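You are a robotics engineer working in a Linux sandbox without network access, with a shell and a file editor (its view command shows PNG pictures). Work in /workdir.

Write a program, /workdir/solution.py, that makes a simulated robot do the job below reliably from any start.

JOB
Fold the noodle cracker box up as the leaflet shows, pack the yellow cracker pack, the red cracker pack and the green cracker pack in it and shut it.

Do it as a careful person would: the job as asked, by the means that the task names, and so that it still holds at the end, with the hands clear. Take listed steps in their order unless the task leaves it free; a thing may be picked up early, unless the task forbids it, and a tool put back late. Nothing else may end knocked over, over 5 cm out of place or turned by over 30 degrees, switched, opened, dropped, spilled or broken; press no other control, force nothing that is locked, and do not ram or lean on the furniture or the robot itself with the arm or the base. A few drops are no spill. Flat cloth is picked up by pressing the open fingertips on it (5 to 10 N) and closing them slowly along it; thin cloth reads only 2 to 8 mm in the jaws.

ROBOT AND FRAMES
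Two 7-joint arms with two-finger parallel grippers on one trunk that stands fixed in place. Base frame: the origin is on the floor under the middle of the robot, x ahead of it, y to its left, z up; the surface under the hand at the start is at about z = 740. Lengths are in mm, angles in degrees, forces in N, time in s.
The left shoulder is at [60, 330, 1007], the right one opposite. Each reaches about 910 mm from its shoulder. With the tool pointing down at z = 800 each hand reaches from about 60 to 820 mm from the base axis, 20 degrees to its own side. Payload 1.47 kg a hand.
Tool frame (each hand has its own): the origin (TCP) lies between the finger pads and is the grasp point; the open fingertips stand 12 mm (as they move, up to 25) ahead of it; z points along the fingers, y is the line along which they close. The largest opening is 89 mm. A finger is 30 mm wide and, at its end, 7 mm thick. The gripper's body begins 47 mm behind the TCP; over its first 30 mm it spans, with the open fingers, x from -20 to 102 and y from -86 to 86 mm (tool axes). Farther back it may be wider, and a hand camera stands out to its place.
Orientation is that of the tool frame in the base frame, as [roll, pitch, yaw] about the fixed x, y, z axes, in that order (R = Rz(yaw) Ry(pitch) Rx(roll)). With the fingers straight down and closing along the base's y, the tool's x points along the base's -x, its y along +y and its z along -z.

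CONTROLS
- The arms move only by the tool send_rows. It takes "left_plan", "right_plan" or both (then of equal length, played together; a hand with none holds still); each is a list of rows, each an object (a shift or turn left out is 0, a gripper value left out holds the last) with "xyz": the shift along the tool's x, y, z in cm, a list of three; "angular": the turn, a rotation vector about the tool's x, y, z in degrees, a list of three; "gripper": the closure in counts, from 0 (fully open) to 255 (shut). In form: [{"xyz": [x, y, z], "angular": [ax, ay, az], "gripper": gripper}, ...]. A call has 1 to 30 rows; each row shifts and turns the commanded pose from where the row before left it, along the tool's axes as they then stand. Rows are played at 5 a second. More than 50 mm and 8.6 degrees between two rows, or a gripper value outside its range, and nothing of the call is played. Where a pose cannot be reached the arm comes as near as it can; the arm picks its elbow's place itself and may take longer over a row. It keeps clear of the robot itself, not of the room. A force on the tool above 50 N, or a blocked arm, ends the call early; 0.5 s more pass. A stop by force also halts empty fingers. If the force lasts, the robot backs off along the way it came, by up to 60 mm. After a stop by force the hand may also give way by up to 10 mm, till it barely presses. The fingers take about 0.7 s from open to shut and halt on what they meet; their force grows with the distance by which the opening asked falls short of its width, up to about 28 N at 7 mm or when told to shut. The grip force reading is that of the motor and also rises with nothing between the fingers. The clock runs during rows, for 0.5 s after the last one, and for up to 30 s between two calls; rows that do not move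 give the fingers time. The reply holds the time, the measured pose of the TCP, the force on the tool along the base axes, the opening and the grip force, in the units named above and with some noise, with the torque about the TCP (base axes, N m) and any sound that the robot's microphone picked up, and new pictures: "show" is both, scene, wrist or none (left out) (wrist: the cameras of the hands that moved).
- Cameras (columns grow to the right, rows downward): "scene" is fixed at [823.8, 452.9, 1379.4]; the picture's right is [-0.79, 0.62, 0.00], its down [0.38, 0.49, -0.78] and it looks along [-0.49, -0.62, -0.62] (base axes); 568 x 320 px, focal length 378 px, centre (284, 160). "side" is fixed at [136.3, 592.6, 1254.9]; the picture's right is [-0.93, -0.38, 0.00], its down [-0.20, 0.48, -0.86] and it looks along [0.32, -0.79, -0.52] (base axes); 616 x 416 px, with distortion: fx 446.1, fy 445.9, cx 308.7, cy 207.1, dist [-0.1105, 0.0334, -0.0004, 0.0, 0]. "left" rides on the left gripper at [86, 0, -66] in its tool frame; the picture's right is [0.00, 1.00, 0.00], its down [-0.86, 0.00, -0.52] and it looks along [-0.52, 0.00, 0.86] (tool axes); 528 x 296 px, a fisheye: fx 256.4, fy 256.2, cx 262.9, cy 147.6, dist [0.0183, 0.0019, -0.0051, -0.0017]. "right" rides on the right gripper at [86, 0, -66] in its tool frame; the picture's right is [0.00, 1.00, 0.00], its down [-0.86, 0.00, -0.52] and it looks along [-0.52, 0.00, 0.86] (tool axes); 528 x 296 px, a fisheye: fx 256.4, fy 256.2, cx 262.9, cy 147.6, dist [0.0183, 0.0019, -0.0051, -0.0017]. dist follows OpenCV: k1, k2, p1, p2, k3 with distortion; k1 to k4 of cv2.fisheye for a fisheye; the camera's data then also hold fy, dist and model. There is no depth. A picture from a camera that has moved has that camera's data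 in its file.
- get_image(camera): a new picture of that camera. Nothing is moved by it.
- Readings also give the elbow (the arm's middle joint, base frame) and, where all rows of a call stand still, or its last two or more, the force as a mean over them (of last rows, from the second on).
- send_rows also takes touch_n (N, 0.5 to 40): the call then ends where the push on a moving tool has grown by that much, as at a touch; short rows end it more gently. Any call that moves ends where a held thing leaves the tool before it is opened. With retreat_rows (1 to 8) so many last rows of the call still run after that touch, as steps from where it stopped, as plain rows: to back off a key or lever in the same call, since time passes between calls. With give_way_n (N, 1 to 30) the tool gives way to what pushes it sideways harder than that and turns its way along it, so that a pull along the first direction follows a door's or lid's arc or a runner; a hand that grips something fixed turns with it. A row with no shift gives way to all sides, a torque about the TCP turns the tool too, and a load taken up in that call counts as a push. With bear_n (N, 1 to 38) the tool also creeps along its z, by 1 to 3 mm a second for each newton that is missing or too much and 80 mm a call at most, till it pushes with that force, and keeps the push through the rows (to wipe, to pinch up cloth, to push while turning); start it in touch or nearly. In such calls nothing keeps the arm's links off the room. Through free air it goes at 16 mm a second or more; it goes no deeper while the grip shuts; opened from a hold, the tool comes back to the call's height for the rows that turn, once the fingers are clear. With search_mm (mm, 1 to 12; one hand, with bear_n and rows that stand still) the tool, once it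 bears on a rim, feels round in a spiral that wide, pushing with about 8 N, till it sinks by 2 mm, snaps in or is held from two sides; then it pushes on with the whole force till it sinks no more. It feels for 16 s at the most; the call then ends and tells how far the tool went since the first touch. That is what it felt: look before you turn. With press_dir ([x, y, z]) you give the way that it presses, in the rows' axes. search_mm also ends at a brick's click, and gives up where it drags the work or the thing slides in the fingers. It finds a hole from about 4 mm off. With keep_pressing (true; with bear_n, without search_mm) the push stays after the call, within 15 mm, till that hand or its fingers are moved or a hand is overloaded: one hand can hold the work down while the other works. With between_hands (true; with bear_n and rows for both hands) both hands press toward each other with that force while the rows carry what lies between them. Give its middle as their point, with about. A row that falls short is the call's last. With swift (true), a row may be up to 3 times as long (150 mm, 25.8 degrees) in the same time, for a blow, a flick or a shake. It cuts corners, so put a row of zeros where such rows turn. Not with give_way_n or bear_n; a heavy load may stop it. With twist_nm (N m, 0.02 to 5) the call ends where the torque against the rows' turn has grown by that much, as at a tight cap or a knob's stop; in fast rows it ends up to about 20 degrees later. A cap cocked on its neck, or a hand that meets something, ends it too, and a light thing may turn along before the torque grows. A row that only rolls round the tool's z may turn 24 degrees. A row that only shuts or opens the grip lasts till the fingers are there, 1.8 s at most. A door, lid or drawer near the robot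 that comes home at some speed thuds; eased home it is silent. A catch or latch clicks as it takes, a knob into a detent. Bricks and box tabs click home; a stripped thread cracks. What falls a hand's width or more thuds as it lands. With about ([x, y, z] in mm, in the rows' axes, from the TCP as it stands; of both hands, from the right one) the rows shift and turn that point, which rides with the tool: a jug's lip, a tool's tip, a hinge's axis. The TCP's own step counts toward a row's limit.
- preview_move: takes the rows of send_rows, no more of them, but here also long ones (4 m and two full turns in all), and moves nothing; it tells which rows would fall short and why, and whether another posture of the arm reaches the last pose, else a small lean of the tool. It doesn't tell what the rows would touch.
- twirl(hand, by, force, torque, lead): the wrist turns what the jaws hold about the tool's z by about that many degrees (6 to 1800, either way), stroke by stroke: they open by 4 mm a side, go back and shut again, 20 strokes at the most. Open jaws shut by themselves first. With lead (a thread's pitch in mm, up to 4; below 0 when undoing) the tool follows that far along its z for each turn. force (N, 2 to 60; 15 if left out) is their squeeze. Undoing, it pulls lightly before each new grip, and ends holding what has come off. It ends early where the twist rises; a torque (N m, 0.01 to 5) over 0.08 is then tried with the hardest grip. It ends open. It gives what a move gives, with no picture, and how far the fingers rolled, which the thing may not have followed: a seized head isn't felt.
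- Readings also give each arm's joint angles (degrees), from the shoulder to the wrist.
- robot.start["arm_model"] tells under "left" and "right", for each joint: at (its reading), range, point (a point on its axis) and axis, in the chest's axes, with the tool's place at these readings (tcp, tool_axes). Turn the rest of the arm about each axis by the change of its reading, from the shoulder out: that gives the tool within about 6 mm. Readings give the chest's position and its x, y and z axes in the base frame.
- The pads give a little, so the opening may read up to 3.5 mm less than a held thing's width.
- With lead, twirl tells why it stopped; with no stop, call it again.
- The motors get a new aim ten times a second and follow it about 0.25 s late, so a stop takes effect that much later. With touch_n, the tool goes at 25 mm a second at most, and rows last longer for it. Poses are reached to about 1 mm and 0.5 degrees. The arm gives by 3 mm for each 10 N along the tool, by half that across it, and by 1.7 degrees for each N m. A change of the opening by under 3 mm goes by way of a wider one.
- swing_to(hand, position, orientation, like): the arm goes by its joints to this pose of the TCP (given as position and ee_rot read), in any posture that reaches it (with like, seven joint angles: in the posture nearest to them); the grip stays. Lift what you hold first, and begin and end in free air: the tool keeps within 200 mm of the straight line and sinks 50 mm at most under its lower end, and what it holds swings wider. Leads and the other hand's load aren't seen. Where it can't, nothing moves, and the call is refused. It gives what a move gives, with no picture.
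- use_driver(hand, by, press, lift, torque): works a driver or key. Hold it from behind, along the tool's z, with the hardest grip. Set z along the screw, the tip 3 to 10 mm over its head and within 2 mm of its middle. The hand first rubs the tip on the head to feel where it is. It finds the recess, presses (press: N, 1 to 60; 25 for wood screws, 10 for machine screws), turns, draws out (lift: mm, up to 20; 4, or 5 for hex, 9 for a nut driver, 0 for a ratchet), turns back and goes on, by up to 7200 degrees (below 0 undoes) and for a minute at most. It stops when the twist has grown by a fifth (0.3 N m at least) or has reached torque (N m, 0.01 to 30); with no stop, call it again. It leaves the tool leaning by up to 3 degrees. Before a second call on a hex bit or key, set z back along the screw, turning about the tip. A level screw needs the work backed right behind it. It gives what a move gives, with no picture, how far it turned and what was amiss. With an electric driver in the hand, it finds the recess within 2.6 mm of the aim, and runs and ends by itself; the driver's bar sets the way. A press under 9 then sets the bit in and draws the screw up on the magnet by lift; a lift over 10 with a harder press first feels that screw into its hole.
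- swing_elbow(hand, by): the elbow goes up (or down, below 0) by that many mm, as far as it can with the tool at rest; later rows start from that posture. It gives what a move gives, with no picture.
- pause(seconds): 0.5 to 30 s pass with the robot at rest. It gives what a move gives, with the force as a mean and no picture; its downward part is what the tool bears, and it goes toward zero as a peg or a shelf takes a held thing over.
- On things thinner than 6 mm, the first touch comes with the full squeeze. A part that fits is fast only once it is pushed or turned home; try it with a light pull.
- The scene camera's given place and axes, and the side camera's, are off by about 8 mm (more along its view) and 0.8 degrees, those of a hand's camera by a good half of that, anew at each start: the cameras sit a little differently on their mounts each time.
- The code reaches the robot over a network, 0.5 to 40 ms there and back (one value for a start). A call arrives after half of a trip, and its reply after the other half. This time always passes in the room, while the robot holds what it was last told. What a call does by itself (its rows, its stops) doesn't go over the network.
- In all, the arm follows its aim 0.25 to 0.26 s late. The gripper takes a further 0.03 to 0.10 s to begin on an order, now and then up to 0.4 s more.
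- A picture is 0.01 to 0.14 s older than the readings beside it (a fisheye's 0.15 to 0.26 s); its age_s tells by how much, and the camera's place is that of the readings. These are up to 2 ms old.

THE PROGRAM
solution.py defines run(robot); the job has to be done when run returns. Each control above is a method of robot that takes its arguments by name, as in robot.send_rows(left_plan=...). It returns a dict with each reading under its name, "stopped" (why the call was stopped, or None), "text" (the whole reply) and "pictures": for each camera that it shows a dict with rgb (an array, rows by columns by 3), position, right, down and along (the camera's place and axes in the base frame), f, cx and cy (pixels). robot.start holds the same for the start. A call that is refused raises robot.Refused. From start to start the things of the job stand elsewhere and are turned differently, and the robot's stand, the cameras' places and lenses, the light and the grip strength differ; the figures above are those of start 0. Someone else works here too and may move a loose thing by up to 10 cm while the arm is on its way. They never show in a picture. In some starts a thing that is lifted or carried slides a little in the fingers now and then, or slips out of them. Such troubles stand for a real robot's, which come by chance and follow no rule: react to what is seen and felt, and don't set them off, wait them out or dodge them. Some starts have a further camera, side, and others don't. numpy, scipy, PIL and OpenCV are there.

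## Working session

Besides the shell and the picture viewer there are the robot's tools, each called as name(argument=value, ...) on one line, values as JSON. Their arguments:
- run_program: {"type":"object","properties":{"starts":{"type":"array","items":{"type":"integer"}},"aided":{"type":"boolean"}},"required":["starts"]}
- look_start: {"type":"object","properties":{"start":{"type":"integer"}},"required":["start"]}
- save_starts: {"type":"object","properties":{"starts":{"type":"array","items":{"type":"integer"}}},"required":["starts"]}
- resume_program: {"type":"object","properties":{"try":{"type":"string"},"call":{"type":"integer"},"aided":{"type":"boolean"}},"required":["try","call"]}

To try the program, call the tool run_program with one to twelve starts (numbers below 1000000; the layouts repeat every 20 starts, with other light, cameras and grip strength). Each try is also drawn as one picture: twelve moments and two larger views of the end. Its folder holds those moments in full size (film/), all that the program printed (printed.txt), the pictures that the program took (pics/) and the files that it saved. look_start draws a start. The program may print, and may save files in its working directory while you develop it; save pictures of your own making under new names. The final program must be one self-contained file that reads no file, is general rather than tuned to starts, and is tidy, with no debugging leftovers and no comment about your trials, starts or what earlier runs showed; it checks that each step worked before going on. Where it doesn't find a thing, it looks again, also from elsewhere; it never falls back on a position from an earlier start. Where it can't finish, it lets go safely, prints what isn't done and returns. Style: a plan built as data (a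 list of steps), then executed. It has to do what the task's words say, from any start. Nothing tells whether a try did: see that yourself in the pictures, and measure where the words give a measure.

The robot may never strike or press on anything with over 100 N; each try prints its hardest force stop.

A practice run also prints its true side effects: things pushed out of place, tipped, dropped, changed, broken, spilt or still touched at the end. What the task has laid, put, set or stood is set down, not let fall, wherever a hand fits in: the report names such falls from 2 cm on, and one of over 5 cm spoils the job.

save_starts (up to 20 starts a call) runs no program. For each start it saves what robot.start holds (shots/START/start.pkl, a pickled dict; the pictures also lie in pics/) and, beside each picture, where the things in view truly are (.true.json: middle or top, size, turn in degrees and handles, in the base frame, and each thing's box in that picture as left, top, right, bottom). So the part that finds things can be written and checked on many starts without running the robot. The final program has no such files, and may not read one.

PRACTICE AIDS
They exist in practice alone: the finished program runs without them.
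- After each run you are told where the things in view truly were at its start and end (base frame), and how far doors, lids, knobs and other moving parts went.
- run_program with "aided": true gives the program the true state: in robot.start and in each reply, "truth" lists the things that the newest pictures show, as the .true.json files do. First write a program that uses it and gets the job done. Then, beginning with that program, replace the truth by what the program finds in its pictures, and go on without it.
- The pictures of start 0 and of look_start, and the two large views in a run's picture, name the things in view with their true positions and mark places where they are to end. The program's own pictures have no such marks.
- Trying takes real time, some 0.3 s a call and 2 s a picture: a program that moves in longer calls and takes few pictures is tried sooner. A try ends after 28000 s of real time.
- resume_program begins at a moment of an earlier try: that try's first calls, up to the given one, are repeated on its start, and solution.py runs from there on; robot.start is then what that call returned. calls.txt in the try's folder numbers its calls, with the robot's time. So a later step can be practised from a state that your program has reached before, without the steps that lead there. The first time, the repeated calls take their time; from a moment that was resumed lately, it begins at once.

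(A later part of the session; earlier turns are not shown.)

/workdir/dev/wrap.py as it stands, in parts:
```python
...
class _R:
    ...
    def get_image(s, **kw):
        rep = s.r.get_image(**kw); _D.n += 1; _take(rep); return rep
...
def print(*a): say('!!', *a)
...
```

```bash
cd /workdir && sed -n 380,743p src/f_job.py
```

```text
            wall, tilt = (91, 0) if upright else (np.clip(self.folds[side], 80, 92), 4)
            up, inward = vec(sign * cos(wall), 0, sin(wall)), vec(-sign * sin(wall), 0, cos(wall))
            pad = backing - inward * (2 + gap + 15 * cos(angle) + 9 * max(-sin(angle), 0)) + up * height
            across = end * cos(angle) + (inward * cos(tilt) + up * sin(tilt)) * sin(angle)
            axes = ori(sign * end[1] * angle, (sign * (90 - wall + tilt), 0))
            return at_least(Pose(pad + across * width / 2, axes, width), 3)

        self.arms.reach(hand, pose(-50, 58, 85, 7), pose(-50, 58, 60, 7))
        self.loose.add(name)
        swept = self.arms.go(hand, pose(-50, 58, 12, 7), pose(-25, 56, 10, 4), pose(0, 57, 8),
                             pose(20, 58, 8), pose(45, 56, 8), pose(70, 44, 14), step=12, touch=8)
        check(swept, f'the {name} jams')
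        self.arms.go(hand, pose(90, 14, 20, -1, True), step=12, settle=3)
        self.arms.go(hand, pose(90, 18, 40, 1, True), pose(90, 18, 85, 1, True), step=20)
        self.folds.update({name: 88, side: max(self.folds[side], 89)})
        self.look(hand, lookout, name)
        self.check_fold(name, 72)

    def raise_front_wall(self):
        """Pull the front wall up by the inner wall, which stands on it like a handle."""
        lookout = down(20, 150, 125, 0, 60)
        self.hold_down(FLOOR_HOLD, lookout)

        def pose(angle, width):
            lean, radius = angle / 3, INNER_Y - FRONT_Y
            return down(0, FRONT_Y + radius * cos(angle) - 18 * sin(lean),
                        CARD / 2 + radius * sin(angle) + 18 * cos(lean), 0, width, (0, -lean))

        self.arms.reach('left', down(0, 150, 75, 0, 60), down(0, 148, 19.5, 0, 60), step=20)
        self.arms.go('left', pose(0, 30), pose(0, 0), step=4, settle=2)
        check(self.arms.width('left') > 1.5, 'the inner wall is not in the fingers')
        self.arms.go('left', *[pose(angle, 0) for angle in (10, 20, 30, 40, 50, 60, 45, 30)],
                     pose(30, 70), step=8, settle=2)
        self.folds.update({'front wall': 24, 'inner wall': 67})
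        self.look('left', lookout, 'front wall')
        self.check_fold('front wall', 12)

    def roll_inner_wall(self):
        """The outer finger holds the front wall up; the inner one takes the inner wall round."""
        arms, angle, radius = self.arms, self.folds['front wall'], INNER_Y - FRONT_Y
        behind = FRONT_Y + radius * cos(angle) + 10
        low = min(radius * sin(angle) - 6, 36)
        arms.travel('left', front_pad(behind + 2, 75, 3, 70), self.headroom)
        arms.reach('left', front_pad(behind, low, 3, 70), step=15)
        way = [front_pad(FRONT_Y + radius * cos(t), radius * sin(t) - 9, 3, 70)
               for t in (28, 36, 44, 52) if t > angle]
        arms.go('left', *way, front_pad(min(108, behind), 37, 3, 70), front_pad(90.5, 36, 3, 70),
                front_pad(91.5, 36, 52, 70), step=8)
        for height, lean, width in ((36.3, 49, 46.5), (39.4, 40, 40.8), (39.9, 28, 37.5), (36.7, 16, 34.2),
                                    (31, 6, 30.9), (26, 0, 27.5), (21, 0, 22), (18, 0, 17), (17, 0, 13.4)):
            arms.go('left', front_pad(89, height, lean, width), step=4, sweep=5)
            check(arms.force('left')[2] < 22, 'the inner wall jams on an ear')
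        arms.go('left', front_pad(89, 16, 0, 10), front_pad(83, 16, 0, 0), settle=3)
        for height in (11, 10, 9, 8):
            arms.go('left', front_pad(83, height, 0, 0), step=2, settle=8)
            if arms.width('left') < 13:
                return
        raise Trouble('the inner wall does not close on the ears')

    def press_tabs_home(self):
        """The right hand presses the wall top flat while the left one guides the inner wall."""
        arms, self.holding = self.arms, None
        arms.rise('right', 35)
        arms.rise('right', 95)
        arms.resync('left')
        guide = arms.aimed('left')
        thumb = down(-66, guide.tip[1] + 2.5, 56.5, 90, 0, (-18, 6))
        arms.go('right', down(-40, -110, 100, -90), down(-80, -90, 100, 90))
        arms.reach('right', shifted(thumb, (-14, -45, 22)), shifted(thumb, Z * 7))
        arms.go('right', thumb, step=3)
        arms.heard, depth = '', 0

        def press(width):
            nonlocal depth
            depth += np.clip((42 - np.linalg.norm(arms.force('right'))) / 5, -1, 3)
            arms.move({'left': [at_height(guide, max(guide.tip[2] - 0.8 * depth, 4))._replace(width=width)],
                       'right': [shifted(thumb, vec(-0.2, -0.3, -1) * depth)]}, step=2, settle=1)

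        for width in [7.5] * 8 + [0] * 3 + [7.5] * 2:
            press(width)
            if 'click' in arms.heard:
                break
        for _ in range(3):
            press(13)
        arms.pause(2)
        arms.go('right', thumb, shifted(thumb, (-10, -45, 6)), down(-80, -110, 100, 90), step=20)
        return 'click' in arms.heard

    def lock_front_wall(self):
        """The sides have to stand upright: leaning out they stop the inner wall, leaning in the wall top."""
        lookout = down(20, 150, 125, 0, 60)
        self.hold_down(FLOOR_HOLD, lookout, 'front wall')
        for name in ('near side', 'far side'):
            self.pinch_side(name)
            self.withdraw('left')
        unlocked = {**self.folds, 'front wall': 52, 'wall top': 25, 'inner wall': 80}, set(self.loose)
        try:
            self.roll_inner_wall()
            clicked = self.press_tabs_home()
            if not clicked:
                self.arms.grip('left', 70)
            self.let_go()
            self.folds.update(LOCKED_FRONT)
            self.loose -= set(LOCKED_FRONT)
            self.look('left', lookout, 'front wall')
            check(self.folds['front wall'] > (70 if clicked else 78), 'the tabs are not in their slots')
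        except Trouble:
            self.folds, self.loose = unlocked
            raise
        self.folds.update(LOCKED_FRONT)
        self.loose -= set(LOCKED_FRONT)
        self.locked = True

    def make_room_for_lid(self):
        """Move the box as far to the left as the packs allow, so that the left hand reaches the lid."""
        self.arms.travel('left', self.in_base(*PACK_LOOKOUTS[1]), 250, settle=1)
        view = self.view('left')
        for colour in PACK_COLOURS:
            self.see_pack(view, colour, 120)
        self.set_station(WORK_X + 7, np.clip(self.free_y(124), -140, -50))

    def raise_back_wall(self):
        """Swing the back wall up and crease the lid, holding them by the near wing."""
        arms = self.arms
        self.pinch_front(52, 25)
        arms.raise_elbow('left', inside=15)
        self.look('right', down(-105, -190, 130 if self.headroom < 200 else 230, 90, 70))

        def pose(back_wall, lid, width):
            tip = on_lid(back_wall, lid, 75, 16) - X * (LID_X + 8 * (width > 50))
            return Pose(tip, ori(90, (0, back_wall + lid - 35)), width)

        start = self.folds['back wall'], self.folds['lid']
        above = shifted(pose(*start, 70), on_lid(*start, 75, 70) - on_lid(*start, 75, 16))
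        for goal in (above._replace(axes=ori(90, (0, sum(start) - 18))), above, pose(*start, 70)):
            arms.go('right', goal, step=20)
            arms.raise_elbow('right', outside=20)
        arms.reach('right', pose(*start, 70))
        arms.go('right', pose(*start, 30), pose(*start, 0), step=3, settle=3)
        check(arms.width('right') > 1.5, 'the wing is not in the fingers')
        self.headroom = 240
        self.loose.update(('back wall', 'lid'))
        for angle in range(10, 91, 10):     # in short calls, within which the elbow stays in its place
            if angle > start[0]:
                arms.go('right', pose(angle, start[1] * (90 - angle) / 90, 0), step=12)
        arms.pause(1)
        self.folds.update(OPEN_LID)
        arms.go('right', *[pose(angle, 92 - angle, 0) for angle in (80, 70, 60, 50, 42, 36)],
                step=10, settle=10)
        arms.go('right', pose(42, 46, 0), pose(47, 30, 0), step=12)
        arms.go('right', pose(47, 30, 30), pose(47, 30, 70), step=5, settle=2)
        self.withdraw('left')
        arms.go('right', shifted(pose(47, 30, 70), (0, 45, 25)))
        self.let_go()
        arms.swing('right', LID_LOOKOUT, LID_LOOKOUT_JOINTS)
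        self.look('right', LID_LOOKOUT, 'lid')
        check(self.slope() > 42, 'the lid does not stay up')

    def over_pack(self, colour, height, width):
        """The left hand above a pack, its camera as nearly toward the box as the wrist allows."""
        pack = self.packs[colour]
        middle = outward('left', down(*pack.origin, 0))
        camera = min((c for c in (pack.heading, pack.heading + 180) if abs(wrap(c - middle)) < 160),
                     key=lambda c: abs(wrap(c + 100)))
        return self.arms.from_base(down(*pack.origin + Z * height, camera, width))

    def look_at_packs(self, colours):
        """The places of these packs in the box, as x, y and turn."""
        self.arms.travel('left', down(0, PACK_Y, 125, -90, 70), 110, settle=1)
        view, places = self.view('left'), []
        for colour in colours:
            check(self.see_pack(view, colour, 60), f'the {colour} pack does not lie in the box')
            x, y, _ = self.arms.frame.from_base(self.packs[colour].origin)
            places.append((x, y, wrap(self.packs[colour].heading - self.arms.frame.heading - 90, 180)))
        return places

    def clear_of_pack(self, colour):
        """Take the box away from a pack that lies too close beside it for the fingers."""
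        pack, frame = self.packs[colour], self.arms.frame
        fingers = frame.from_base(pack.to_base([(x, y, 0) for x in (-15, 15) for y in (-50, 50)]))
        if not self.in_box(pack) and np.any(np.all(abs(fingers[:, :2]) < (SIDE_X + 5, FRONT_Y + 5), axis=1)):
            self.station = frame.moved(*35 * unit((frame.origin - pack.origin)[:2]), 0, 0)
            self.move_box()
            raise Trouble(f'the {colour} pack lay too close to the box')

    def pick_pack(self, colour, grip):
        """Take a pack with the fingertips this high up its sides; gives the pose it was taken in."""
        arms, height = self.arms, 135
        for _ in range(6):
            expected = self.packs[colour]
            arms.travel('left', self.over_pack(colour, height, 62), 60, settle=1)
            if not self.see_pack(self.view('left'), colour, 120):
                self.search_packs([colour])
            if np.linalg.norm(self.packs[colour].origin - expected.origin) > 25:
                height = 135
            elif height > 60:
                height = 55
            else:
                break
        self.clear_of_pack(colour)
        arms.reach('left', self.over_pack(colour, 55, 62))
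        self.lower('left', self.over_pack(colour, 14, 62), f'the fingers do not fit over the {colour} pack',
                   touch=6)
        arms.grip('left', 55)
        arms.go('left', self.over_pack(colour, grip, 55), touch=6)
        arms.grip('left', 44, settle=4)
        pose = arms.aimed('left')
        if not 47 < arms.width('left') < 56:
            arms.grip('left', 70)
            raise Trouble(f'the {colour} pack is not in the fingers')
        return pose

    def set_down(self, pose, leeway):
        """Lower what the left hand holds till it lies, within this of the pose, and let go of it."""
        arms = self.arms
        if arms.go('left', shifted(pose, Z * 6), touch=8, carrying=True):
            arms.go('left', shifted(pose, -Z), step=2, touch=4, carrying=True)
        check(arms.actual('left').tip[2] < pose.tip[2] + leeway, 'the pack does not go in')
        arms.grip('left', 57, settle=3)
        arms.rise('left', 70)

    def carry_pack(self, colour, taken, slot):
        """Carry the pack low, lift it over the wall, and see how it lies in the fingers."""
        arms = self.arms
        over, way = shifted(slot, Z * 62), [shifted(taken, Z * 34)]
        if taken.tip[1] > 215:
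            part = (taken.tip[1] - 190) / (taken.tip[1] - slot.tip[1])
            way.append(over._replace(tip=way[0].tip + (slot.tip - taken.tip) * (part, part, 0)))
        arms.go('left', *way, at_height(way[-1], over.tip[2]), over, step=25, settle=1, carrying=True)
        check(arms.width('left') > 47, f'the {colour} pack has slipped out')
        arms.catch_up('left')
        expected = Frame(*arms.frame.to_base((slot.tip[0], PACK_Y, CARD + 62)), arms.frame.heading + 90)
        place, share = fit_pack(self.view('left'), colour, expected)
        if share > 0.6:
            slid = arms.frame.from_base(place.origin)[1] - PACK_Y
            slot = shifted(slot, -Y * slid)
        arms.go('left', at_height(slot, over.tip[2]), carrying=True)
        self.set_down(slot, 15)

    def put_pack(self, colour, x):
        """Lay a pack in the box at this x; one that does not go in is put back where it was."""
        arms = self.arms
        self.clear_hands()
        self.look('left', down(30, 110, 135, 0, 62))
        taken = self.pick_pack(colour, 11 if x == 0 else 7)
        grip = arms.to_base(taken).tip[2] - self.packs[colour].origin[2]
        try:
            self.carry_pack(colour, taken, down(x, PACK_Y, CARD + grip, -90, 44))
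        except Trouble:
            if arms.width('left') > 47:
                arms.rise('left', taken.tip[2] + 70)
                arms.reach('left', at_height(taken, arms.aimed('left').tip[2]))
                self.set_down(taken, np.inf)
            raise
        self.packs[colour] = Frame(*arms.frame.to_base((x, PACK_Y, CARD)), arms.frame.heading + 90)
        (at_x, at_y, turned), = self.look_at_packs([colour])
        check(abs(at_x - x) < 10 and abs(at_y - PACK_Y) < 14 and abs(turned) < 7,
              f'the {colour} pack lies askew')

    def spread_packs(self, *colours):
        """Open the fingers between two packs, to make room for the third."""
        arms = self.arms
        self.look('left', down(30, 110, 135, 0, 62))
        places = self.look_at_packs(colours)
        pose = down(np.mean([x for x, _, _ in places]), PACK_Y, 17, -90)
        arms.reach('left', at_height(pose, 60), at_height(pose, 30))
        self.lower('left', pose, 'the fingers do not fit between the packs')
        arms.go('left', *[down(0, PACK_Y, 17, -90, width) for width in (20, 35, 45, 54, 62)], settle=3)
        places = self.look_at_packs(colours)
        check(all(abs(x) > 60 for x, _, _ in places), 'the packs are not far enough apart')

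    def arrange_packs(self, *colours):
        """Draw the packs together in the middle of the box, out of the way of the wings and the flap."""
        arms = self.arms
        self.look('left', down(30, 110, 135, 0, 62))
        for last in (False, False, False, True):
            places = np.array(self.look_at_packs(colours))[:, :2]
            shifts = [(x, PACK_Y) for x in (0, -PACK_PITCH, PACK_PITCH)] - places
            if np.all(abs(shifts) < (8 if last else 4)):
                return
            check(not last, 'the packs cannot be drawn into their places')
            for (x, y), shift in zip(places, np.clip(shifts, -24, 24)):
                if max(abs(shift)) > 3:
                    pose = down(np.clip(x, -58, 58), y, CARD + PACK[2] + 2.5, -90)
                    arms.reach('left', at_height(pose, 60))
                    self.lower('left', pose, 'the packs do not lie flat')
                    arms.drag('left', 5, vec(*shift, 0) + 1.5 * unit(vec(*shift, 0)))
                    arms.rise('left', 60)
            self.find_box('left', down(30, 110, 135, 0, 62))

    def bring_box_forward(self):
        self.set_station(*SHUTTING_PLACE)

    def tuck_wings(self):
        """Both hands squeeze the wings in, and take the lid down by them."""
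        arms, start = self.arms, (self.folds['back wall'], self.folds['lid'])

        def both(*stages, **options):
            """A stage: the two folds, half the gap between the hands, their place on the wings, a shift."""
            ways = {hand: [] for hand in HANDS}
            for back_wall, lid, x, inside, shift in stages:
                for hand, sign in zip(HANDS, (1, -1)):
                    lean = np.interp(back_wall + lid, (60, 110), (5, 13))
                    beside = vec(sign * (x + 14.5 * cos(lean)), 0, -14.5 * sin(lean))
                    tip = on_lid(back_wall, lid, 125, inside) + beside + shift
                    ways[hand].append(Pose(tip, ori(180, (sign * lean, 0)), 0))
            arms.move(ways, **options)

        ahead = on_lid(*start, 125, 18)[1] + 60
        arms.travel('left', down(100, 60, self.headroom, 0), self.headroom)
        arms.travel('left', down(140, ahead + 10, 205, 180), 205)
        both((*start, 135, 18, (0, 55, 20)), settle=1)
        arms.catch_up(*HANDS)
        both((*start, 131, 18, 0), step=20)
        both((*start, 117, 18, 0), (*start, 107, 21, 0), (*start, 93, 23, 0), step=5, settle=2)
        check(arms.force('left')[0] > 2.5 and arms.force('right')[0] < -2.5,
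              'the wings are not between the hands')
        both(*[(back_wall, lid, 93, 23, Y * lead) for back_wall, lid, lead in (
            (42, 38, 0), (48, 50, 0), (57, 51, 2), (65, 52, 6), (74, 53, 12), (82, 54, 18),
            (90, 56, 22), (90, 64, 22), (90, 71, 22), (90, 78, 22)) if back_wall + lid > sum(start)], step=6)
        both((90, 78, 102, 23, Y * 22), (90, 78, 125, 23, (0, 22, 5)), (90, 78, 130, 23, (0, 22, 60)),
             step=10)
        arms.frame = arms.frame.moved(*arms.frame.axes @ Y * 18, 0)
        self.folds.update({'back wall': 90, 'lid': 80, 'near wing': 89, 'far wing': 89,
                           'near back ear': 90, 'far back ear': 90})
        self.loose = {'back wall', 'lid'}
        arms.travel('left', down(100, 135, 200, 180), 200)

    def shut_lid(self):
        """Tuck the wings in, then press the lid down, which takes its flap in behind the front wall."""
        arms = self.arms
        self.clear_hands()
        self.look('right', LID_LOOKOUT, 'lid')
        if self.slope() < 110:
            self.tuck_wings()
            self.look('right', TOP_LOOKOUT, 'lid')
        check(self.slope() > 130, 'the wings have not gone in')
        way = [down(-20, *on_lid(90, lid, 130, 0.3)[1:], 180)
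               for lid in np.linspace(min(self.slope() - 102, 68), 90, 4)]
        arms.travel('right', way[0], self.headroom)
        check(arms.go('right', *way, step=5, settle=5, touch=20) or arms.actual('right').tip[2] < 53,
              'something keeps the lid from shutting')
        self.folds.update({'back wall': 90, 'lid': 90})
        self.look('right', TOP_LOOKOUT, 'lid')
        check(self.slope() > 174, 'the lid stands ajar')

    def firm_front_wall(self):
        """Press the wall top flat once more, since the fingers have held the box by it."""
        pose = down(0, FRONT_Y, 58, -90, 0, (0, -3))
        self.clear_hands()
        self.arms.reach('left', at_height(pose, 110), pose, step=20)
        self.arms.keep_pressing('left', 38)
        self.arms.pause(8)
        self.let_go()

    def see_shut(self):
        """Look at the lid and at both wings; a lid that has come up is pressed down again."""
        self.look('left', down(70, 60, 150, 0, 70), 'far wing')
        self.clear_hands()
        self.look('right', TOP_LOOKOUT, 'near wing', 'lid')
        if self.slope() < 174:
            self.shut_lid()
        for name in ('near wing', 'far wing'):
            self.check_fold(name, 75)
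```

```bash
cd /workdir && for r in 213 216 218 219 202 211; do echo == $r; W=420 ./l.sh 070_start$r 9 'DROP|FOLDS' | grep -E "REACH|pinch_side|keep_press|^!!|^##" | cut -c1-420 | head -12; done; cat l.sh; sed -n 1,200p dev/wrap.py | grep -n "lq\|rq\|elbow" 
```

```text
== 213
## 9 fold the inner wall over the ears and lock its tabs call 249 t 335 frame [393.9 -217.5 740. ] 9.0 box[-0.8 0.7]-0 NS=86 FS=88 NFE=88 FFE=91 FW=25 WT=1 IW=69 NBE=-38 FBE=-32
252 340 pinch_side:1210 L[-70.9 60.3 106.2] F[-0.2 0.8 0. ] w47 box[0.5 2. ]0 NS=86 FS=88 NFE=88 FFE=91 FW=25 WT=1 IW=69 NBE=-38 FBE=-32
253 341 pinch_side:1210 L[-102. 31.3 62.3] F[-0.9 0.1 -1.5] w45 box[0.5 2. ]0 NS=86 FS=88 NFE=88 FFE=91 FW=25 WT=1 IW=69 NBE=-38 FBE=-32
255 346 pinch_side:1212 L[-100.6 28.8 15. ] F[-2.3 1.2 1.6] w3 box[0.5 2. ]0 NS=90 FS=88 NFE=88 FFE=91 FW=25 WT=1 IW=69 NBE=-38 FBE=-32
258 350 pinch_side:1210 L[-56.8 29.7 100.3] F[0.2 -0. 0. ] w33 box[0.5 2. ]0 NS=90 FS=88 NFE=88 FFE=91 FW=25 WT=1 IW=69 NBE=-38 FBE=-32 REACH left row 2 (row 2: the arm would meet the other arm; short by 23.0 mm and 0.0 degrees)
!! Could not fold the inner wall over the ears and lock its tabs: a pose is out of reach.
272 369 keep_pressi:812 R[14.4 -58.1 5.1] F[-4.1 1.3 23.9] w0 box[0.3 1.2]0 NS=90 FS=88 NFE=88 FFE=91 FW=25 WT=1 IW=69 NBE=-38 FBE=-32
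275 373 pinch_side:1210 L[-58.9 69.9 106.9] F[-0.4 -0.5 0.1] w49 box[0.4 0.9]0 NS=90 FS=88 NFE=88 FFE=91 FW=25 WT=1 IW=69 NBE=-38 FBE=-32
276 375 pinch_side:1210 L[-99.8 31. 61.6] F[0.4 -0.1 0.4] w44 box[0.4 0.9]0 NS=90 FS=88 NFE=88 FFE=91 FW=25 WT=1 IW=69 NBE=-38 FBE=-32
278 379 pinch_side:1212 L[-101. 29.7 13.9] F[0.8 -0.1 1.6] w3 box[0.4 0.9]0 NS=90 FS=88 NFE=88 FFE=91 FW=25 WT=1 IW=69 NBE=-38 FBE=-32
281 384 pinch_side:1210 L[102. 30.5 63.2] F[0.1 0.2 0.1] w44 box[0.4 0.9]0 NS=90 FS=88 NFE=88 FFE=91 FW=25 IW=69 NBE=-38 FBE=-32
283 388 pinch_side:1212 L[101.9 31.2 13.1] F[2.2 1.6 0.8] w3 box[0.4 0.9]0 NS=90 FS=90 NFE=88 FFE=91 FW=25 IW=69 NBE=-38 FBE=-32
== 216
## 9 fold the inner wall over the ears and lock its tabs call 268 t 356 frame [397.4 -197.1 740. ] 8.0 box[-0.4 0.2]0 NS=87 FS=92 NFE=87 FFE=88 FW=23 WT=1 IW=66 NBE=-39 FBE=-36
271 360 pinch_side:1210 L[-70.1 60. 106.3] F[-0.6 1. 0.3] w48 box[0.5 0. ]0 NS=87 FS=92 NFE=87 FFE=88 FW=23 WT=1 IW=66 NBE=-39 FBE=-36
272 362 pinch_side:1210 L[-99.9 28.5 63.1] F[1. 0.2 0. ] w44 box[0.5 0. ]0 NS=87 FS=92 NFE=87 FFE=88 FW=23 WT=1 IW=66 NBE=-39 FBE=-36
274 366 pinch_side:1212 L[-101.1 30.3 14.2] F[-0.4 3. 2.5] w3 box[0.5 0. ]0 NS=90 FS=92 NFE=87 FFE=88 FW=23 WT=1 IW=67 NBE=-39 FBE=-36
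277 370 pinch_side:1210 L[-70.1 28.1 100.1] F[-0.4 -0.6 1.5] w33 box[0.5 0. ]0 NS=90 FS=92 NFE=87 FFE=88 FW=23 WT=1 IW=67 NBE=-39 FBE=-36 REACH left row 2 (row 2: the arm would meet the other arm; short by 35.0 mm and 0.0 degrees)
!! Could not fold the inner wall over the ears and lock its tabs: a pose is out of reach.
295 392 keep_pressi:812 R[17.2 -57.3 5.3] F[-4.5 1.3 24. ] w0 box[0.3 -0.7]-0 NS=90 FS=92 NFE=87 FFE=88 FW=22 WT=1 IW=67 NBE=-39 FBE=-36
298 396 pinch_side:1210 L[-68. 60.4 107.1] F[-1. 0.1 -0.8] w48 box[-0.5 -0.7]-0 NS=90 FS=92 NFE=87 FFE=88 FW=22 WT=1 IW=67 NBE=-39 FBE=-36
299 398 pinch_side:1210 L[-100.6 30.9 64.1] F[0.1 0.8 1. ] w44 box[-0.5 -0.7]-0 NS=90 FS=92 NFE=87 FFE=88 FW=22 WT=1 IW=67 NBE=-39 FBE=-36
301 402 pinch_side:1212 L[-101.1 27.5 13.7] F[-1.9 -0.5 0.3] w3 box[0.5 -0.8]-0 NS=90 FS=92 NFE=87 FFE=88 FW=22 WT=1 IW=67 NBE=-39 FBE=-36
304 408 pinch_side:1210 L[98.5 28.1 61.6] F[0.4 -0.3 0.5] w44 box[0.5 -0.8]-0 NS=90 FS=92 NFE=87 FFE=88 FW=22 WT=1 IW=67 NBE=-39 FBE=-36
305 409 pinch_side:1210 L[99.8 28.5 61.1] F[0.2 0.1 0.1] w44 box[0.5 -0.8]-0 NS=90 FS=92 NFE=87 FFE=88 FW=22 WT=1 IW=67 NBE=-39 FBE=-36
== 218
## 9 fold the inner wall over the ears and lock its tabs call 296 t 413 frame [401.3 -241.6 740. ] 6.8 box[-0.2 0.6]0 NS=89 FS=91 NFE=88 FFE=88 FW=24 IW=66 NBE=-39 FBE=-32
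299 418 pinch_side:1210 L[-59.8 70. 106.6] F[-0.3 -0.8 0. ] w49 box[0.3 0.6]0 NS=89 FS=91 NFE=88 FFE=88 FW=24 IW=66 NBE=-39 FBE=-32
300 420 pinch_side:1210 L[-102.8 32.4 61.2] F[-0. 0.5 -0.2] w44 box[0.5 1.6]0 NS=89 FS=91 NFE=88 FFE=88 FW=24 IW=66 NBE=-39 FBE=-32
302 424 pinch_side:1212 L[-101. 28.4 14.2] F[-3. 3.2 1.4] w3 box[0.5 1.6]0 NS=90 FS=91 NFE=88 FFE=88 FW=24 IW=66 NBE=-39 FBE=-32
306 429 pinch_side:1210 L[-75.6 28.3 98.7] F[0. 0.2 -0.4] w28 box[0.5 1.6]0 NS=90 FS=91 NFE=88 FFE=88 FW=24 IW=66 NBE=-39 FBE=-32 REACH left row 1 (row 1: the arm would meet the other arm; short by 10.0 mm and 0.0 degrees)
!! Could not fold the inner wall over the ears and lock its tabs: a pose is out of reach.
320 450 keep_pressi:812 R[14.9 -57.8 5. ] F[-5.7 2.1 23.9] w0 box[0.5 0.6]0 NS=90 FS=91 NFE=88 FFE=88 FW=24 IW=66 NBE=-39 FBE=-32
323 455 pinch_side:1210 L[-60.9 70.1 107.8] F[-0.7 0.3 0.1] w49 box[0.6 1.2]0 NS=90 FS=91 NFE=88 FFE=88 FW=24 IW=66 NBE=-39 FBE=-32
324 457 pinch_side:1210 L[-99.6 29.6 60.9] F[1. 0.9 0.7] w44 box[0.6 1.2]0 NS=90 FS=91 NFE=88 FFE=88 FW=24 IW=66 NBE=-39 FBE=-32
326 461 pinch_side:1212 L[-101.7 29.6 14.4] F[2.1 -0.5 0.9] w3 box[0.6 1.2]0 NS=90 FS=91 NFE=88 FFE=88 FW=24 IW=66 NBE=-39 FBE=-32
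329 466 pinch_side:1210 L[102.4 27.2 63.5] F[0.3 -0.7 -0.1] w44 box[0.6 1.2]0 NS=90 FS=91 NFE=88 FFE=88 FW=24 IW=66 NBE=-39 FBE=-32
330 467 pinch_side:1210 L[102.4 26.7 64.3] F[0.1 -0.3 0.2] w44 box[0.6 1.2]0 NS=90 FS=91 NFE=88 FFE=88 FW=24 IW=66 NBE=-39 FBE=-32
== 219
## 9 fold the inner wall over the ears and lock its tabs call 244 t 325 frame [400.8 -211.1 740. ] 8.2 box[-0.7 1.2]-0 NS=87 FS=91 NFE=87 FFE=88 FW=24 IW=69 NBE=-34 FBE=-35
247 330 pinch_side:1210 L[-59.7 69.7 107.9] F[0.2 0.5 -0.6] w49 box[0.2 0.6]-0 NS=87 FS=91 NFE=87 FFE=88 FW=24 IW=69 NBE=-34 FBE=-35
248 331 pinch_side:1210 L[-100.3 29.3 61.8] F[0.8 -0.3 0.3] w44 box[0.4 1.6]-0 NS=87 FS=91 NFE=87 FFE=88 FW=24 IW=69 NBE=-34 FBE=-35
250 336 pinch_side:1212 L[-101.4 31.7 14.3] F[0.7 1.6 1.1] w3 box[0.4 1.6]-0 NS=90 FS=91 NFE=87 FFE=88 FW=24 IW=69 NBE=-34 FBE=-35
253 341 pinch_side:1210 L[101.5 29.9 64.8] F[-0.5 -0.1 0.2] w44 box[0.4 1.6]-0 NS=90 FS=91 NFE=87 FFE=88 FW=24 IW=69 NBE=-34 FBE=-35
255 346 pinch_side:1212 L[101.7 30.4 14.3] F[1.9 0.3 1.2] w3 box[0.4 1.6]-0 NS=90 FS=90 NFE=87 FFE=88 FW=24 IW=69 NBE=-34 FBE=-35
!! The box is packed and shut.
== 202
## 9 fold the inner wall over the ears and lock its tabs call 242 t 318 frame [396.7 -104.5 740. ] 7.5 box[0.5 1.5]0 NS=89 FS=90 NFE=87 FFE=87 FW=25 IW=69 NBE=-38 FBE=-33
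245 323 pinch_side:1210 L[-70.9 59.4 106.1] F[0. 0.9 0.4] w48 box[0.4 0.7]0 NS=89 FS=90 NFE=87 FFE=87 FW=25 IW=69 NBE=-38 FBE=-33
246 325 pinch_side:1210 L[-101.1 28.9 62.8] F[0. -0.5 -0.2] w44 box[0.4 0.7]0 NS=89 FS=90 NFE=87 FFE=87 FW=25 IW=69 NBE=-38 FBE=-33
248 329 pinch_side:1212 L[-101.1 31. 13.6] F[0.8 1.3 0.9] w3 box[0.4 0.7]0 NS=90 FS=90 NFE=87 FFE=87 FW=25 IW=69 NBE=-38 FBE=-33
251 334 pinch_side:1210 L[100.5 28.6 61.7] F[1.5 0.7 -0.8] w44 box[0.4 0.7]0 NS=90 FS=90 NFE=87 FFE=87 FW=25 IW=69 NBE=-38 FBE=-33
253 338 pinch_side:1212 L[101.9 31.5 14.7] F[1.8 -0.2 1.1] w3 box[0.6 1.7]0 NS=90 FS=90 NFE=87 FFE=87 FW=25 IW=69 NBE=-38 FBE=-33
!! The box is packed and shut.
== 211
## 9 fold the inner wall over the ears and lock its tabs call 376 t 494 frame [398.1 -191.2 740. ] 8.0 box[0.1 1.2]0 NS=87 FS=91 NFE=87 FFE=90 FW=25 WT=1 IW=67 NBE=-38 FBE=-35
379 498 pinch_side:1210 L[-60.2 68.1 107.4] F[0.1 0.5 -0.2] w50 box[0.7 1.1]0 NS=87 FS=91 NFE=87 FFE=90 FW=25 WT=1 IW=67 NBE=-38 FBE=-35
380 500 pinch_side:1210 L[-101.5 29. 60.4] F[0.8 0.5 -0.1] w44 box[0.7 1.1]0 NS=87 FS=91 NFE=87 FFE=90 FW=25 WT=1 IW=67 NBE=-38 FBE=-35
382 504 pinch_side:1212 L[-100.7 28.8 13.7] F[0.5 -0.2 0.2] w3 box[0.7 1.1]0 NS=90 FS=91 NFE=87 FFE=90 FW=25 WT=1 IW=67 NBE=-38 FBE=-35
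385 510 pinch_side:1210 L[100.1 33. 61.1] F[-0.1 0.1 -0.3] w44 box[0.7 1.1]0 NS=90 FS=91 NFE=87 FFE=90 FW=25 WT=1 IW=67 NBE=-38 FBE=-35
386 511 pinch_side:1210 L[100. 33. 61.1] F[0.1 0.1 -0.1] w44 box[0.7 1.1]0 NS=90 FS=91 NFE=87 FFE=90 FW=25 WT=1 IW=67 NBE=-38 FBE=-35
388 515 pinch_side:1212 L[102.3 28.4 13.7] F[-0.9 0. 1.5] w3 box[0.7 1.1]0 NS=90 FS=90 NFE=87 FFE=90 FW=25 WT=1 IW=67 NBE=-38 FBE=-35
!! The box is packed and shut.
#!/bin/bash
# ./l.sh RUN_startS STEP [DROP-regex] : log of one step
awk -v k="$2" '/^## /{on=($2==k)} on' runs/$1/log.txt | sed -E "s/ (${3:-ZZZ})[=?]-?[0-9]+//g; s/  +/ /g; s/\[ /[/g" | cut -c1-${W:-170}
31:        if control == 'swing_elbow' or (q[1] < -44 and abs(q[2]) < 90) or abs(q[5]) < 9: line += f' {h[0]}q{q[:6].round().astype(int)}'
33:        if 'out of reach' in k and control != 'swing_elbow': line += ' REACH ' + k[:5] + str(r[k])[:90]
36:    if r['right_elbow'][1] < -445 or r['left_elbow'][1] > 520: line += f" ELBOW {r['left_elbow'][1]:.0f} {r['right_elbow'][1]:.0f}"
38:    if 'raise_back' in line and 'right' in hs: line += f" rq{np.round(r['right_joint angles'][:3]).astype(int)}"
39:    if control == 'swing_elbow' and 'ELBOW' not in line: return
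```

```bash
cd /workdir && ls runs/069_start202 && sed -n 1,70p runs/069_start202/calls.txt | cut -c1-200
```

```text
calls.txt
film
film.png
pics
printed.txt
solution.py
1 1.2 s send_rows
2 2.4 s swing_elbow
3 3.8 s swing_to
4 5.0 s send_rows
5 6.2 s swing_to
6 7.1 s send_rows
7 7.1 s get_image
8 9.7 s send_rows
9 11.8 s send_rows
10 13.9 s send_rows
11 13.9 s get_image
12 16.0 s send_rows
13 17.5 s send_rows
14 17.5 s get_image
15 19.8 s send_rows
16 21.1 s send_rows
17 21.1 s get_image
18 22.4 s send_rows
19 22.4 s get_image
20 24.4 s send_rows
21 24.4 s get_image
22 26.7 s send_rows
23 28.8 s send_rows
24 30.9 s send_rows
25 32.4 s send_rows
26 33.7 s send_rows
27 34.6 s send_rows
28 35.9 s send_rows
29 37.0 s send_rows
30 40.1 s send_rows
31 42.2 s send_rows
32 44.3 s send_rows
33 45.6 s send_rows
34 47.8 s send_rows
35 49.9 s send_rows
36 52.0 s send_rows
37 52.0 s get_image
38 53.8 s send_rows
39 55.3 s send_rows
40 56.4 s send_rows
41 57.3 s send_rows
42 58.6 s send_rows
43 59.7 s send_rows
44 62.8 s send_rows
45 65.0 s send_rows
46 67.1 s send_rows
47 68.4 s send_rows
48 70.5 s send_rows
49 72.6 s send_rows
50 74.7 s send_rows
51 74.7 s get_image
52 76.4 s send_rows
53 77.9 s send_rows
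54 79.0 s send_rows
55 79.7 s send_rows
56 80.6 s send_rows
57 81.5 s send_rows
58 82.2 s send_rows
59 82.9 s send_rows
60 84.8 s send_rows
61 86.5 s send_rows
62 87.4 s send_rows
63 88.5 s send_rows
64 89.8 s send_rows
65 91.5 s send_rows
66 91.5 s get_image
67 92.4 s send_rows
68 93.3 s send_rows
69 93.3 s get_image
70 95.6 s send_rows
```

```bash
cd /workdir && for r in 202 216; do W=200 ./l.sh 070_start$r 1 'DROP|FOLDS' | head -32; done; cat runs/069_start202/printed.txt runs/069_start216/printed.txt
```

```text
## 1 slide the blank to where both hands reach it call 21 t 24 frame [431.6 -72.8 740. ] 6.1 box[-0.5 0.9]-0 
 22 27 slide_blank:1245 L[-28.5 188. 227.7] F[-0.1 0.6 0.6] w0 R[-54. -129. 240.7] F[0. -0.5 -0.9] w0 box[-0.5 0.9]-0 
 23 29 slide_blank:1245 L[-75.3 173.4 165.6] F[-0.1 -0.3 0.4] w0 R[47.1 -144.5 171.9] F[0.4 -0.1 0.2] w0 box[-0.5 0.9]-0 
 24 31 slide_blank:1245 L[-123.5 157.9 102.9] F[0.7 0.4 -0.4] w0 R[146.3 -162.1 102.6] F[0.2 0.3 -0.2] w0 box[-0.5 0.9]-0 
 25 33 slide_blank:1246 L[-123.3 159.3 8.1] F[-0.1 0.7 -0.3] w0 R[146.5 -161.3 6.8] F[-0.8 -0.9 0.4] w0 box[-0.5 0.9]-0 
 26 33 slide_blank:1247 L[-123.3 159.2 8.4] F[-0.1 0.1 0.4] w0 R[146.5 -161.2 6.8] F[0.3 -0.2 0.3] w0 box[-0.5 0.9]-0 
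 27 34 slide_blank:1249 L[-122.5 159.2 2.4] F[0. 0.3 0.3] w0 R[146.4 -164.4 3.8] F[-1.7 0.5 1.9] w0 box[-0.5 0.9]-0 
 28 35 slide_blank:1249 L[-122.8 159.4 4.3] F[0.4 0.3 -1.1] w0 R[146.8 -164.3 1.7] F[-1.5 -0.5 -0.3] w0 box[-0.5 0.9]-0 
 29 36 slide_blank:1249 L[-122.9 159.1 -0.2] F[-0. 0.7 0.6] w0 R[147.1 -164.4 0.2] F[0. 0.2 0.1] w0 box[-0.5 0.9]-0 
 30 37 slide_blank:1249 L[-122.9 159.2 -0.4] F[-1. 1.5 6.1] w0 R[147.1 -164.4 -0.2] F[-1.7 0.3 2.9] w0 box[-0.5 0.9]-0 
 31 38 slide_blank:1249 L[-123. 159.2 0.9] F[0.7 -0.3 -0.5] w0 R[147.1 -164.3 -0.2] F[-1.4 -0.8 3.5] w0 box[-0.5 0.9]-0 
 32 39 slide_blank:1249 L[-123.1 159.2 0.3] F[-0.1 -0.2 0.3] w0 R[147.1 -164.3 -0.2] F[-1.2 -0.1 4.3] w0 box[-0.5 0.9]-0 
 33 41 slide_blank:1258 L[-113.2 149.2 -0.2] F[-2.6 2.2 1.4] w0 R[126.1 -154.9 -0.2] F[4.1 -2.8 4.7] w0 box[0.4 -0.2]-0 
 34 42 slide_blank:1266 L[-111.7 151.1 -0.1] F[-1.3 4.6 1.9] w0 R[125.7 -153.4 0.1] F[4.5 -1.1 3.3] w0 box[1.1 0.9]0 
 35 43 slide_blank:1267 L[-114.1 150.7 4.6] F[0.5 0.8 0.5] w0 R[127.4 -155.4 1.2] F[-0.6 0.5 0.1] w0 box[2. -0.2]0 
 36 44 slide_blank:1268 L[-114.6 151.2 99.3] F[-0.1 1.4 0.4] w0 R[129.3 -155.7 98. ] F[-0.2 0.4 -0.7] w0 box[2.1 0.8]0 
 37 46 slide_blank:1270 L[1.3 129.6 150.7] F[-0.3 0.1 -0.2] w0 box[2.1 0.8]0 
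 38 47 find_box:1063 R[-1.5 -119.5 189. ] F[-0.6 -0.2 -0.6] w0 box[2.1 0.8]0 
 V6 r share 0.99 n111 0.1s err[0.6 -1.2]-0.2
## 1 slide the blank to where both hands reach it call 31 t 38 frame [454.4 -157.8 740. ] 20.5 box[-0.5 -0. ]0 
 32 40 slide_blank:1245 L[-53. 157.6 184.4] F[-0.3 -0.2 0.4] w0 R[11.8 -85.3 191.9] F[0.2 0. -1. ] w0 box[-0.5 -0. ]0 
 33 43 slide_blank:1245 L[-122.2 160.4 104.1] F[-0.4 0. -0.7] w0 R[146.4 -162.9 100.5] F[-0.1 0.5 0.5] w0 box[-0.5 -0. ]0 
 34 44 slide_blank:1246 L[-125.2 159.9 9.1] F[0.7 0.5 -0.2] w0 R[146.2 -162.8 5.3] F[-0.2 0.2 -0.6] w0 box[-0.5 -0. ]0 
 35 45 slide_blank:1247 L[-125.2 160.1 8.9] F[0.3 -0.2 -0.2] w0 R[146.4 -162.8 5.3] F[0.3 -0.4 -0.1] w0 box[-0.5 -0. ]0 
 36 47 slide_blank:1249 L[-120.8 160.4 2.4] F[0.7 0.1 -0.5] w0 R[146.9 -164.1 4.6] F[-0.1 0.5 0.3] w0 box[-0.5 -0. ]0 
 37 48 slide_blank:1249 L[-120.8 160.3 2.4] F[0.8 -0.3 0.6] w0 R[147. -163.9 3.4] F[0.3 -0.9 0.1] w0 box[-0.5 -0. ]0 
 38 49 slide_blank:1249 L[-120.7 160.4 2.4] F[-0.5 -0.1 -1.3] w0 R[147.4 -163.5 0.1] F[0.1 -0.3 0.1] w0 box[-0.5 -0. ]0 
 39 50 slide_blank:1249 L[-120.8 160.5 -0.3] F[1.3 1.4 5.4] w0 R[147.5 -163.5 -0.1] F[0.6 -0.5 3.3] w0 box[-0.5 -0. ]0 
 40 50 slide_blank:1249 L[-120.8 160.5 -0.2] F[0.8 -0.5 0.3] w0 R[147.5 -163.5 -0.1] F[0.9 -0.7 3.2] w0 box[-0.5 -0. ]0 
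 41 52 slide_blank:1258 L[-111.6 151.2 -0.1] F[-2.9 4.7 1.4] w0 R[124.5 -154.6 -0. ] F[3.9 -4.2 0. ] w0 box[-0.1 0.9]-1 
 42 56 slide_blank:1266 L[-111.4 151.1 -0.2] F[-3.3 4.1 1.4] w0 R[124.2 -153.8 -0.1] F[3.2 -3.3 -0.3] w0 box[0.1 0.7]-1 
 43 58 slide_blank:1267 L[-112.2 151.5 4.2] F[-0.1 0. 0.4] w0 R[127.6 -153.1 1.4] F[-0.5 -0.6 -1. ] w0 box[3.1 1.4]0 NFE=1
 44 59 slide_blank:1268 L[-113.7 153.4 102.6] F[0.4 0.7 -0.6] w0 R[128.7 -151.2 98.6] F[-0.7 -0.2 -0.2] w0 box[3.1 1.4]0 NFE=1
 45 59 slide_blank:1269 L[-113.5 153.1 103. ] F[-0. 0. -0.2] w0 R[129.2 -151.2 99.2] F[-0.2 0.3 0.2] w0 box[3.1 1.4]0 NFE=1
 46 61 slide_blank:1270 L[-0.5 129.4 150.2] F[-0. -0.3 0.4] w0 box[3.1 1.4]0 NFE=1
 47 62 find_box:1063 R[-1.6 -123.9 187.8] F[-0.1 -0.3 0.8] w0 box[3.1 1.4]0 NFE=1
 48 63 find_box:1063 R[-1.2 -123.8 187.9] F[-0.1 -0. 0.2] w0 box[3.1 1.4]0 NFE=1
 V8 r share 1.00 n120 0.2s err[0.2 0.9]-0.5
Could not slide the blank to where both hands reach it: the fingertips do not find the table.
Could not slide the blank to where both hands reach it: the fingertips do not find the table.
The box is packed and shut.
Could not slide the blank to where both hands reach it: the fingertips do not find the table.
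Could not slide the blank to where both hands reach it: the fingertips do not find the table.
Could not turn in the near front ear: the near front ear jams.
The box is packed and shut.
```

```bash
cd /workdir && cat > solution.py <<'EOF'
def run(robot):
    print(robot.start['text'][:1500])
    robot.get_image(camera='right')
    robot.get_image(camera='left')
EOF
sed -n 28,62p runs/069_start216/calls.txt
```

```text
28 35.9 s get_image
29 38.3 s send_rows
30 40.7 s send_rows
31 43.0 s send_rows
32 43.7 s send_rows
33 44.8 s send_rows
34 45.5 s send_rows
35 46.6 s send_rows
36 47.7 s send_rows
37 50.8 s send_rows
38 52.9 s send_rows
39 55.0 s send_rows
40 56.4 s send_rows
41 57.1 s send_rows
42 59.2 s send_rows
43 61.3 s send_rows
44 63.4 s send_rows
45 63.4 s get_image
46 65.0 s send_rows
47 66.6 s send_rows
48 67.3 s send_rows
49 68.6 s send_rows
50 69.5 s send_rows
51 70.2 s send_rows
52 71.3 s send_rows
53 72.4 s send_rows
54 73.1 s send_rows
55 76.2 s send_rows
56 78.3 s send_rows
57 80.4 s send_rows
58 81.7 s send_rows
59 82.4 s send_rows
60 84.5 s send_rows
61 86.7 s send_rows
62 88.8 s send_rows
```

resume_program(try="069_start202", call=29)

```text
start 202: the program ran to its end; ended at 37 s after 2 calls; force stops 0; side effects: none; picture: runs/071_start202/film.png
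truly, at the start (base frame, mm): noodle cracker box middle [431.0, -72.0, 741.0], turned -174.0 degrees; yellow cracker pack middle [332.0, 180.0, 750.0], turned -6.0 degrees; noodle cracker box inside top [431.0, -73.0, 743.0], turned -174.0 degrees; red cracker pack middle [356.0, 298.0, 750.0], turned -158.0 degrees; green cracker pack middle [537.0, 257.0, 750.0], turned 62.0 degrees; bamboo slat middle [405.0, 392.0, 756.0], turned 0.0 degrees; dowel cap middle [550.0, 430.0, 749.0], turned 90.0 degrees; bamboo slat middle [405.0, 446.0, 756.0], turned 0.0 degrees; noodle cracker box right side middle [306.0, -85.0, 741.0], turned to 0.0 degrees (shut 90.0, open 0.0); dowel cap middle [605.0, 430.0, 749.0], turned 90.0 degrees; noodle cracker box inner wall middle [413.0, 92.0, 741.0], turned to -0.0 degrees (shut 90.0, open 0.0); noodle cracker box back wall middle [443.0, -182.0, 741.0], turned to -0.0 degrees (shut 90.0, open 0.0); noodle cracker box right back ear middle [318.0, -195.0, 741.0], turned to 0.0 degrees (shut 90.0, open 0.0); dowel cap middle [550.0, 485.0, 749.0], turned 90.0 degrees; bamboo slat middle [405.0, 500.0, 756.0], turned 0.0 degrees; noodle cracker box wall top middle [416.0, 66.0, 741.0], turned to -0.0 degrees (shut 90.0, open 0.0)
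truly, at the end (base frame, mm): noodle cracker box middle [431.0, -72.0, 741.0], turned -174.0 degrees; yellow cracker pack middle [332.0, 180.0, 750.0], turned -6.0 degrees; noodle cracker box inside top [431.0, -73.0, 743.0], turned -174.0 degrees; red cracker pack middle [356.0, 298.0, 750.0], turned -158.0 degrees; green cracker pack middle [537.0, 257.0, 750.0], turned 62.0 degrees; noodle cracker box right front ear middle [294.0, 26.0, 741.0], turned to -0.0 degrees (shut 90.0, open 0.0); noodle cracker box left back ear middle [567.0, -168.0, 741.0], turned to 0.0 degrees (shut 90.0, open 0.0); noodle cracker box left lid wing middle [569.0, -277.0, 741.0], turned to 0.0 degrees (shut 90.0, open 0.0); noodle cracker box inner wall middle [413.0, 92.0, 741.0], turned to -0.0 degrees (shut 90.0, open 0.0); noodle cracker box wall top middle [416.0, 66.0, 741.0], turned to -0.0 degrees (shut 90.0, open 0.0); noodle cracker box front wall middle [419.0, 38.0, 741.0], turned to -0.0 degrees (shut 90.0, open 0.0); box leaflet middle [712.0, -77.0, 873.0], turned -93.0 degrees; noodle cracker box lid middle [454.0, -287.0, 741.0], turned to 0.0 degrees (shut 90.0, open 0.0); noodle cracker box back wall middle [443.0, -182.0, 741.0], turned to -0.0 degrees (shut 90.0, open 0.0); noodle cracker box right side middle [306.0, -85.0, 741.0], turned to 0.0 degrees (shut 90.0, open 0.0); noodle cracker box left side middle [556.0, -58.0, 741.0], turned to 0.0 degrees (shut 90.0, open 0.0)
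truly, parts that move: noodle cracker box right side turns from 90 (shut) to 0 (open) degrees: 0 at the start, 0 to 0 on the way, 0 at the end; noodle cracker box inner wall turns from 90 (shut) to 0 (open) degrees: -0 at the start, -0 to -0 on the way, -0 at the end; noodle cracker box back wall turns from 90 (shut) to 0 (open) degrees: -0 at the start, -0 to -0 on the way, -0 at the end; noodle cracker box right back ear turns from 90 (shut) to 0 (open) degrees: 0 at the start, 0 to 0 on the way, 0 at the end; noodle cracker box wall top turns from 90 (shut) to 0 (open) degrees: -0 at the start, -0 to -0 on the way, -0 at the end; noodle cracker box front wall turns from 90 (shut) to 0 (open) degrees: -0 at the start, -0 to -0 on the way, -0 at the end; noodle cracker box right front ear turns from 90 (shut) to 0 (open) degrees: -0 at the start, -0 to -0 on the way, -0 at the end; noodle cracker box left side turns from 90 (shut) to 0 (open) degrees: 0 at the start, 0 to 0 on the way, 0 at the end
clock: 37.0
left_position: [290.1, 73.9, 864.6]
left_ee_rot: [179.6, -0.2, 6.3]
left_wrist_force: [0.3, 0.2, 0.0]
left_torque: [-0.02, 0.0, 0.02]
left_grip_width: 0.0
left_grip_force: 22.8
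left_joint angles: [12.9, -18.7, 35.7, 151.0, 15.4, 45.0, 42.5]
left_elbow: [-1.5, 310.8, 1298.7]
right_position: [593.4, -220.2, 865.4]
right_ee_rot: [-179.9, 0.1, 132.9]
right_wrist_force: [0.1, -0.1, -0.5]
right_torque: [0.0, -0.01, -0.02]
right_grip_width: 0.0
right_grip_force: 19.8
right_joint angles: [12.8, 20.5, -1.2, 107.7, 0.4, 51.8, -121.5]
right_elbow: [207.8, -299.1, 1263.7]
left joints allow a turn about the tool's z of: [230.0, -170.0]
chest position: [0.2, 0.2, 1007.1]
chest axes: [[1.0, 0.0, 0.0], [0.0, 1.0, -0.0001], [0.0, 0.0001, 1.0]]
```

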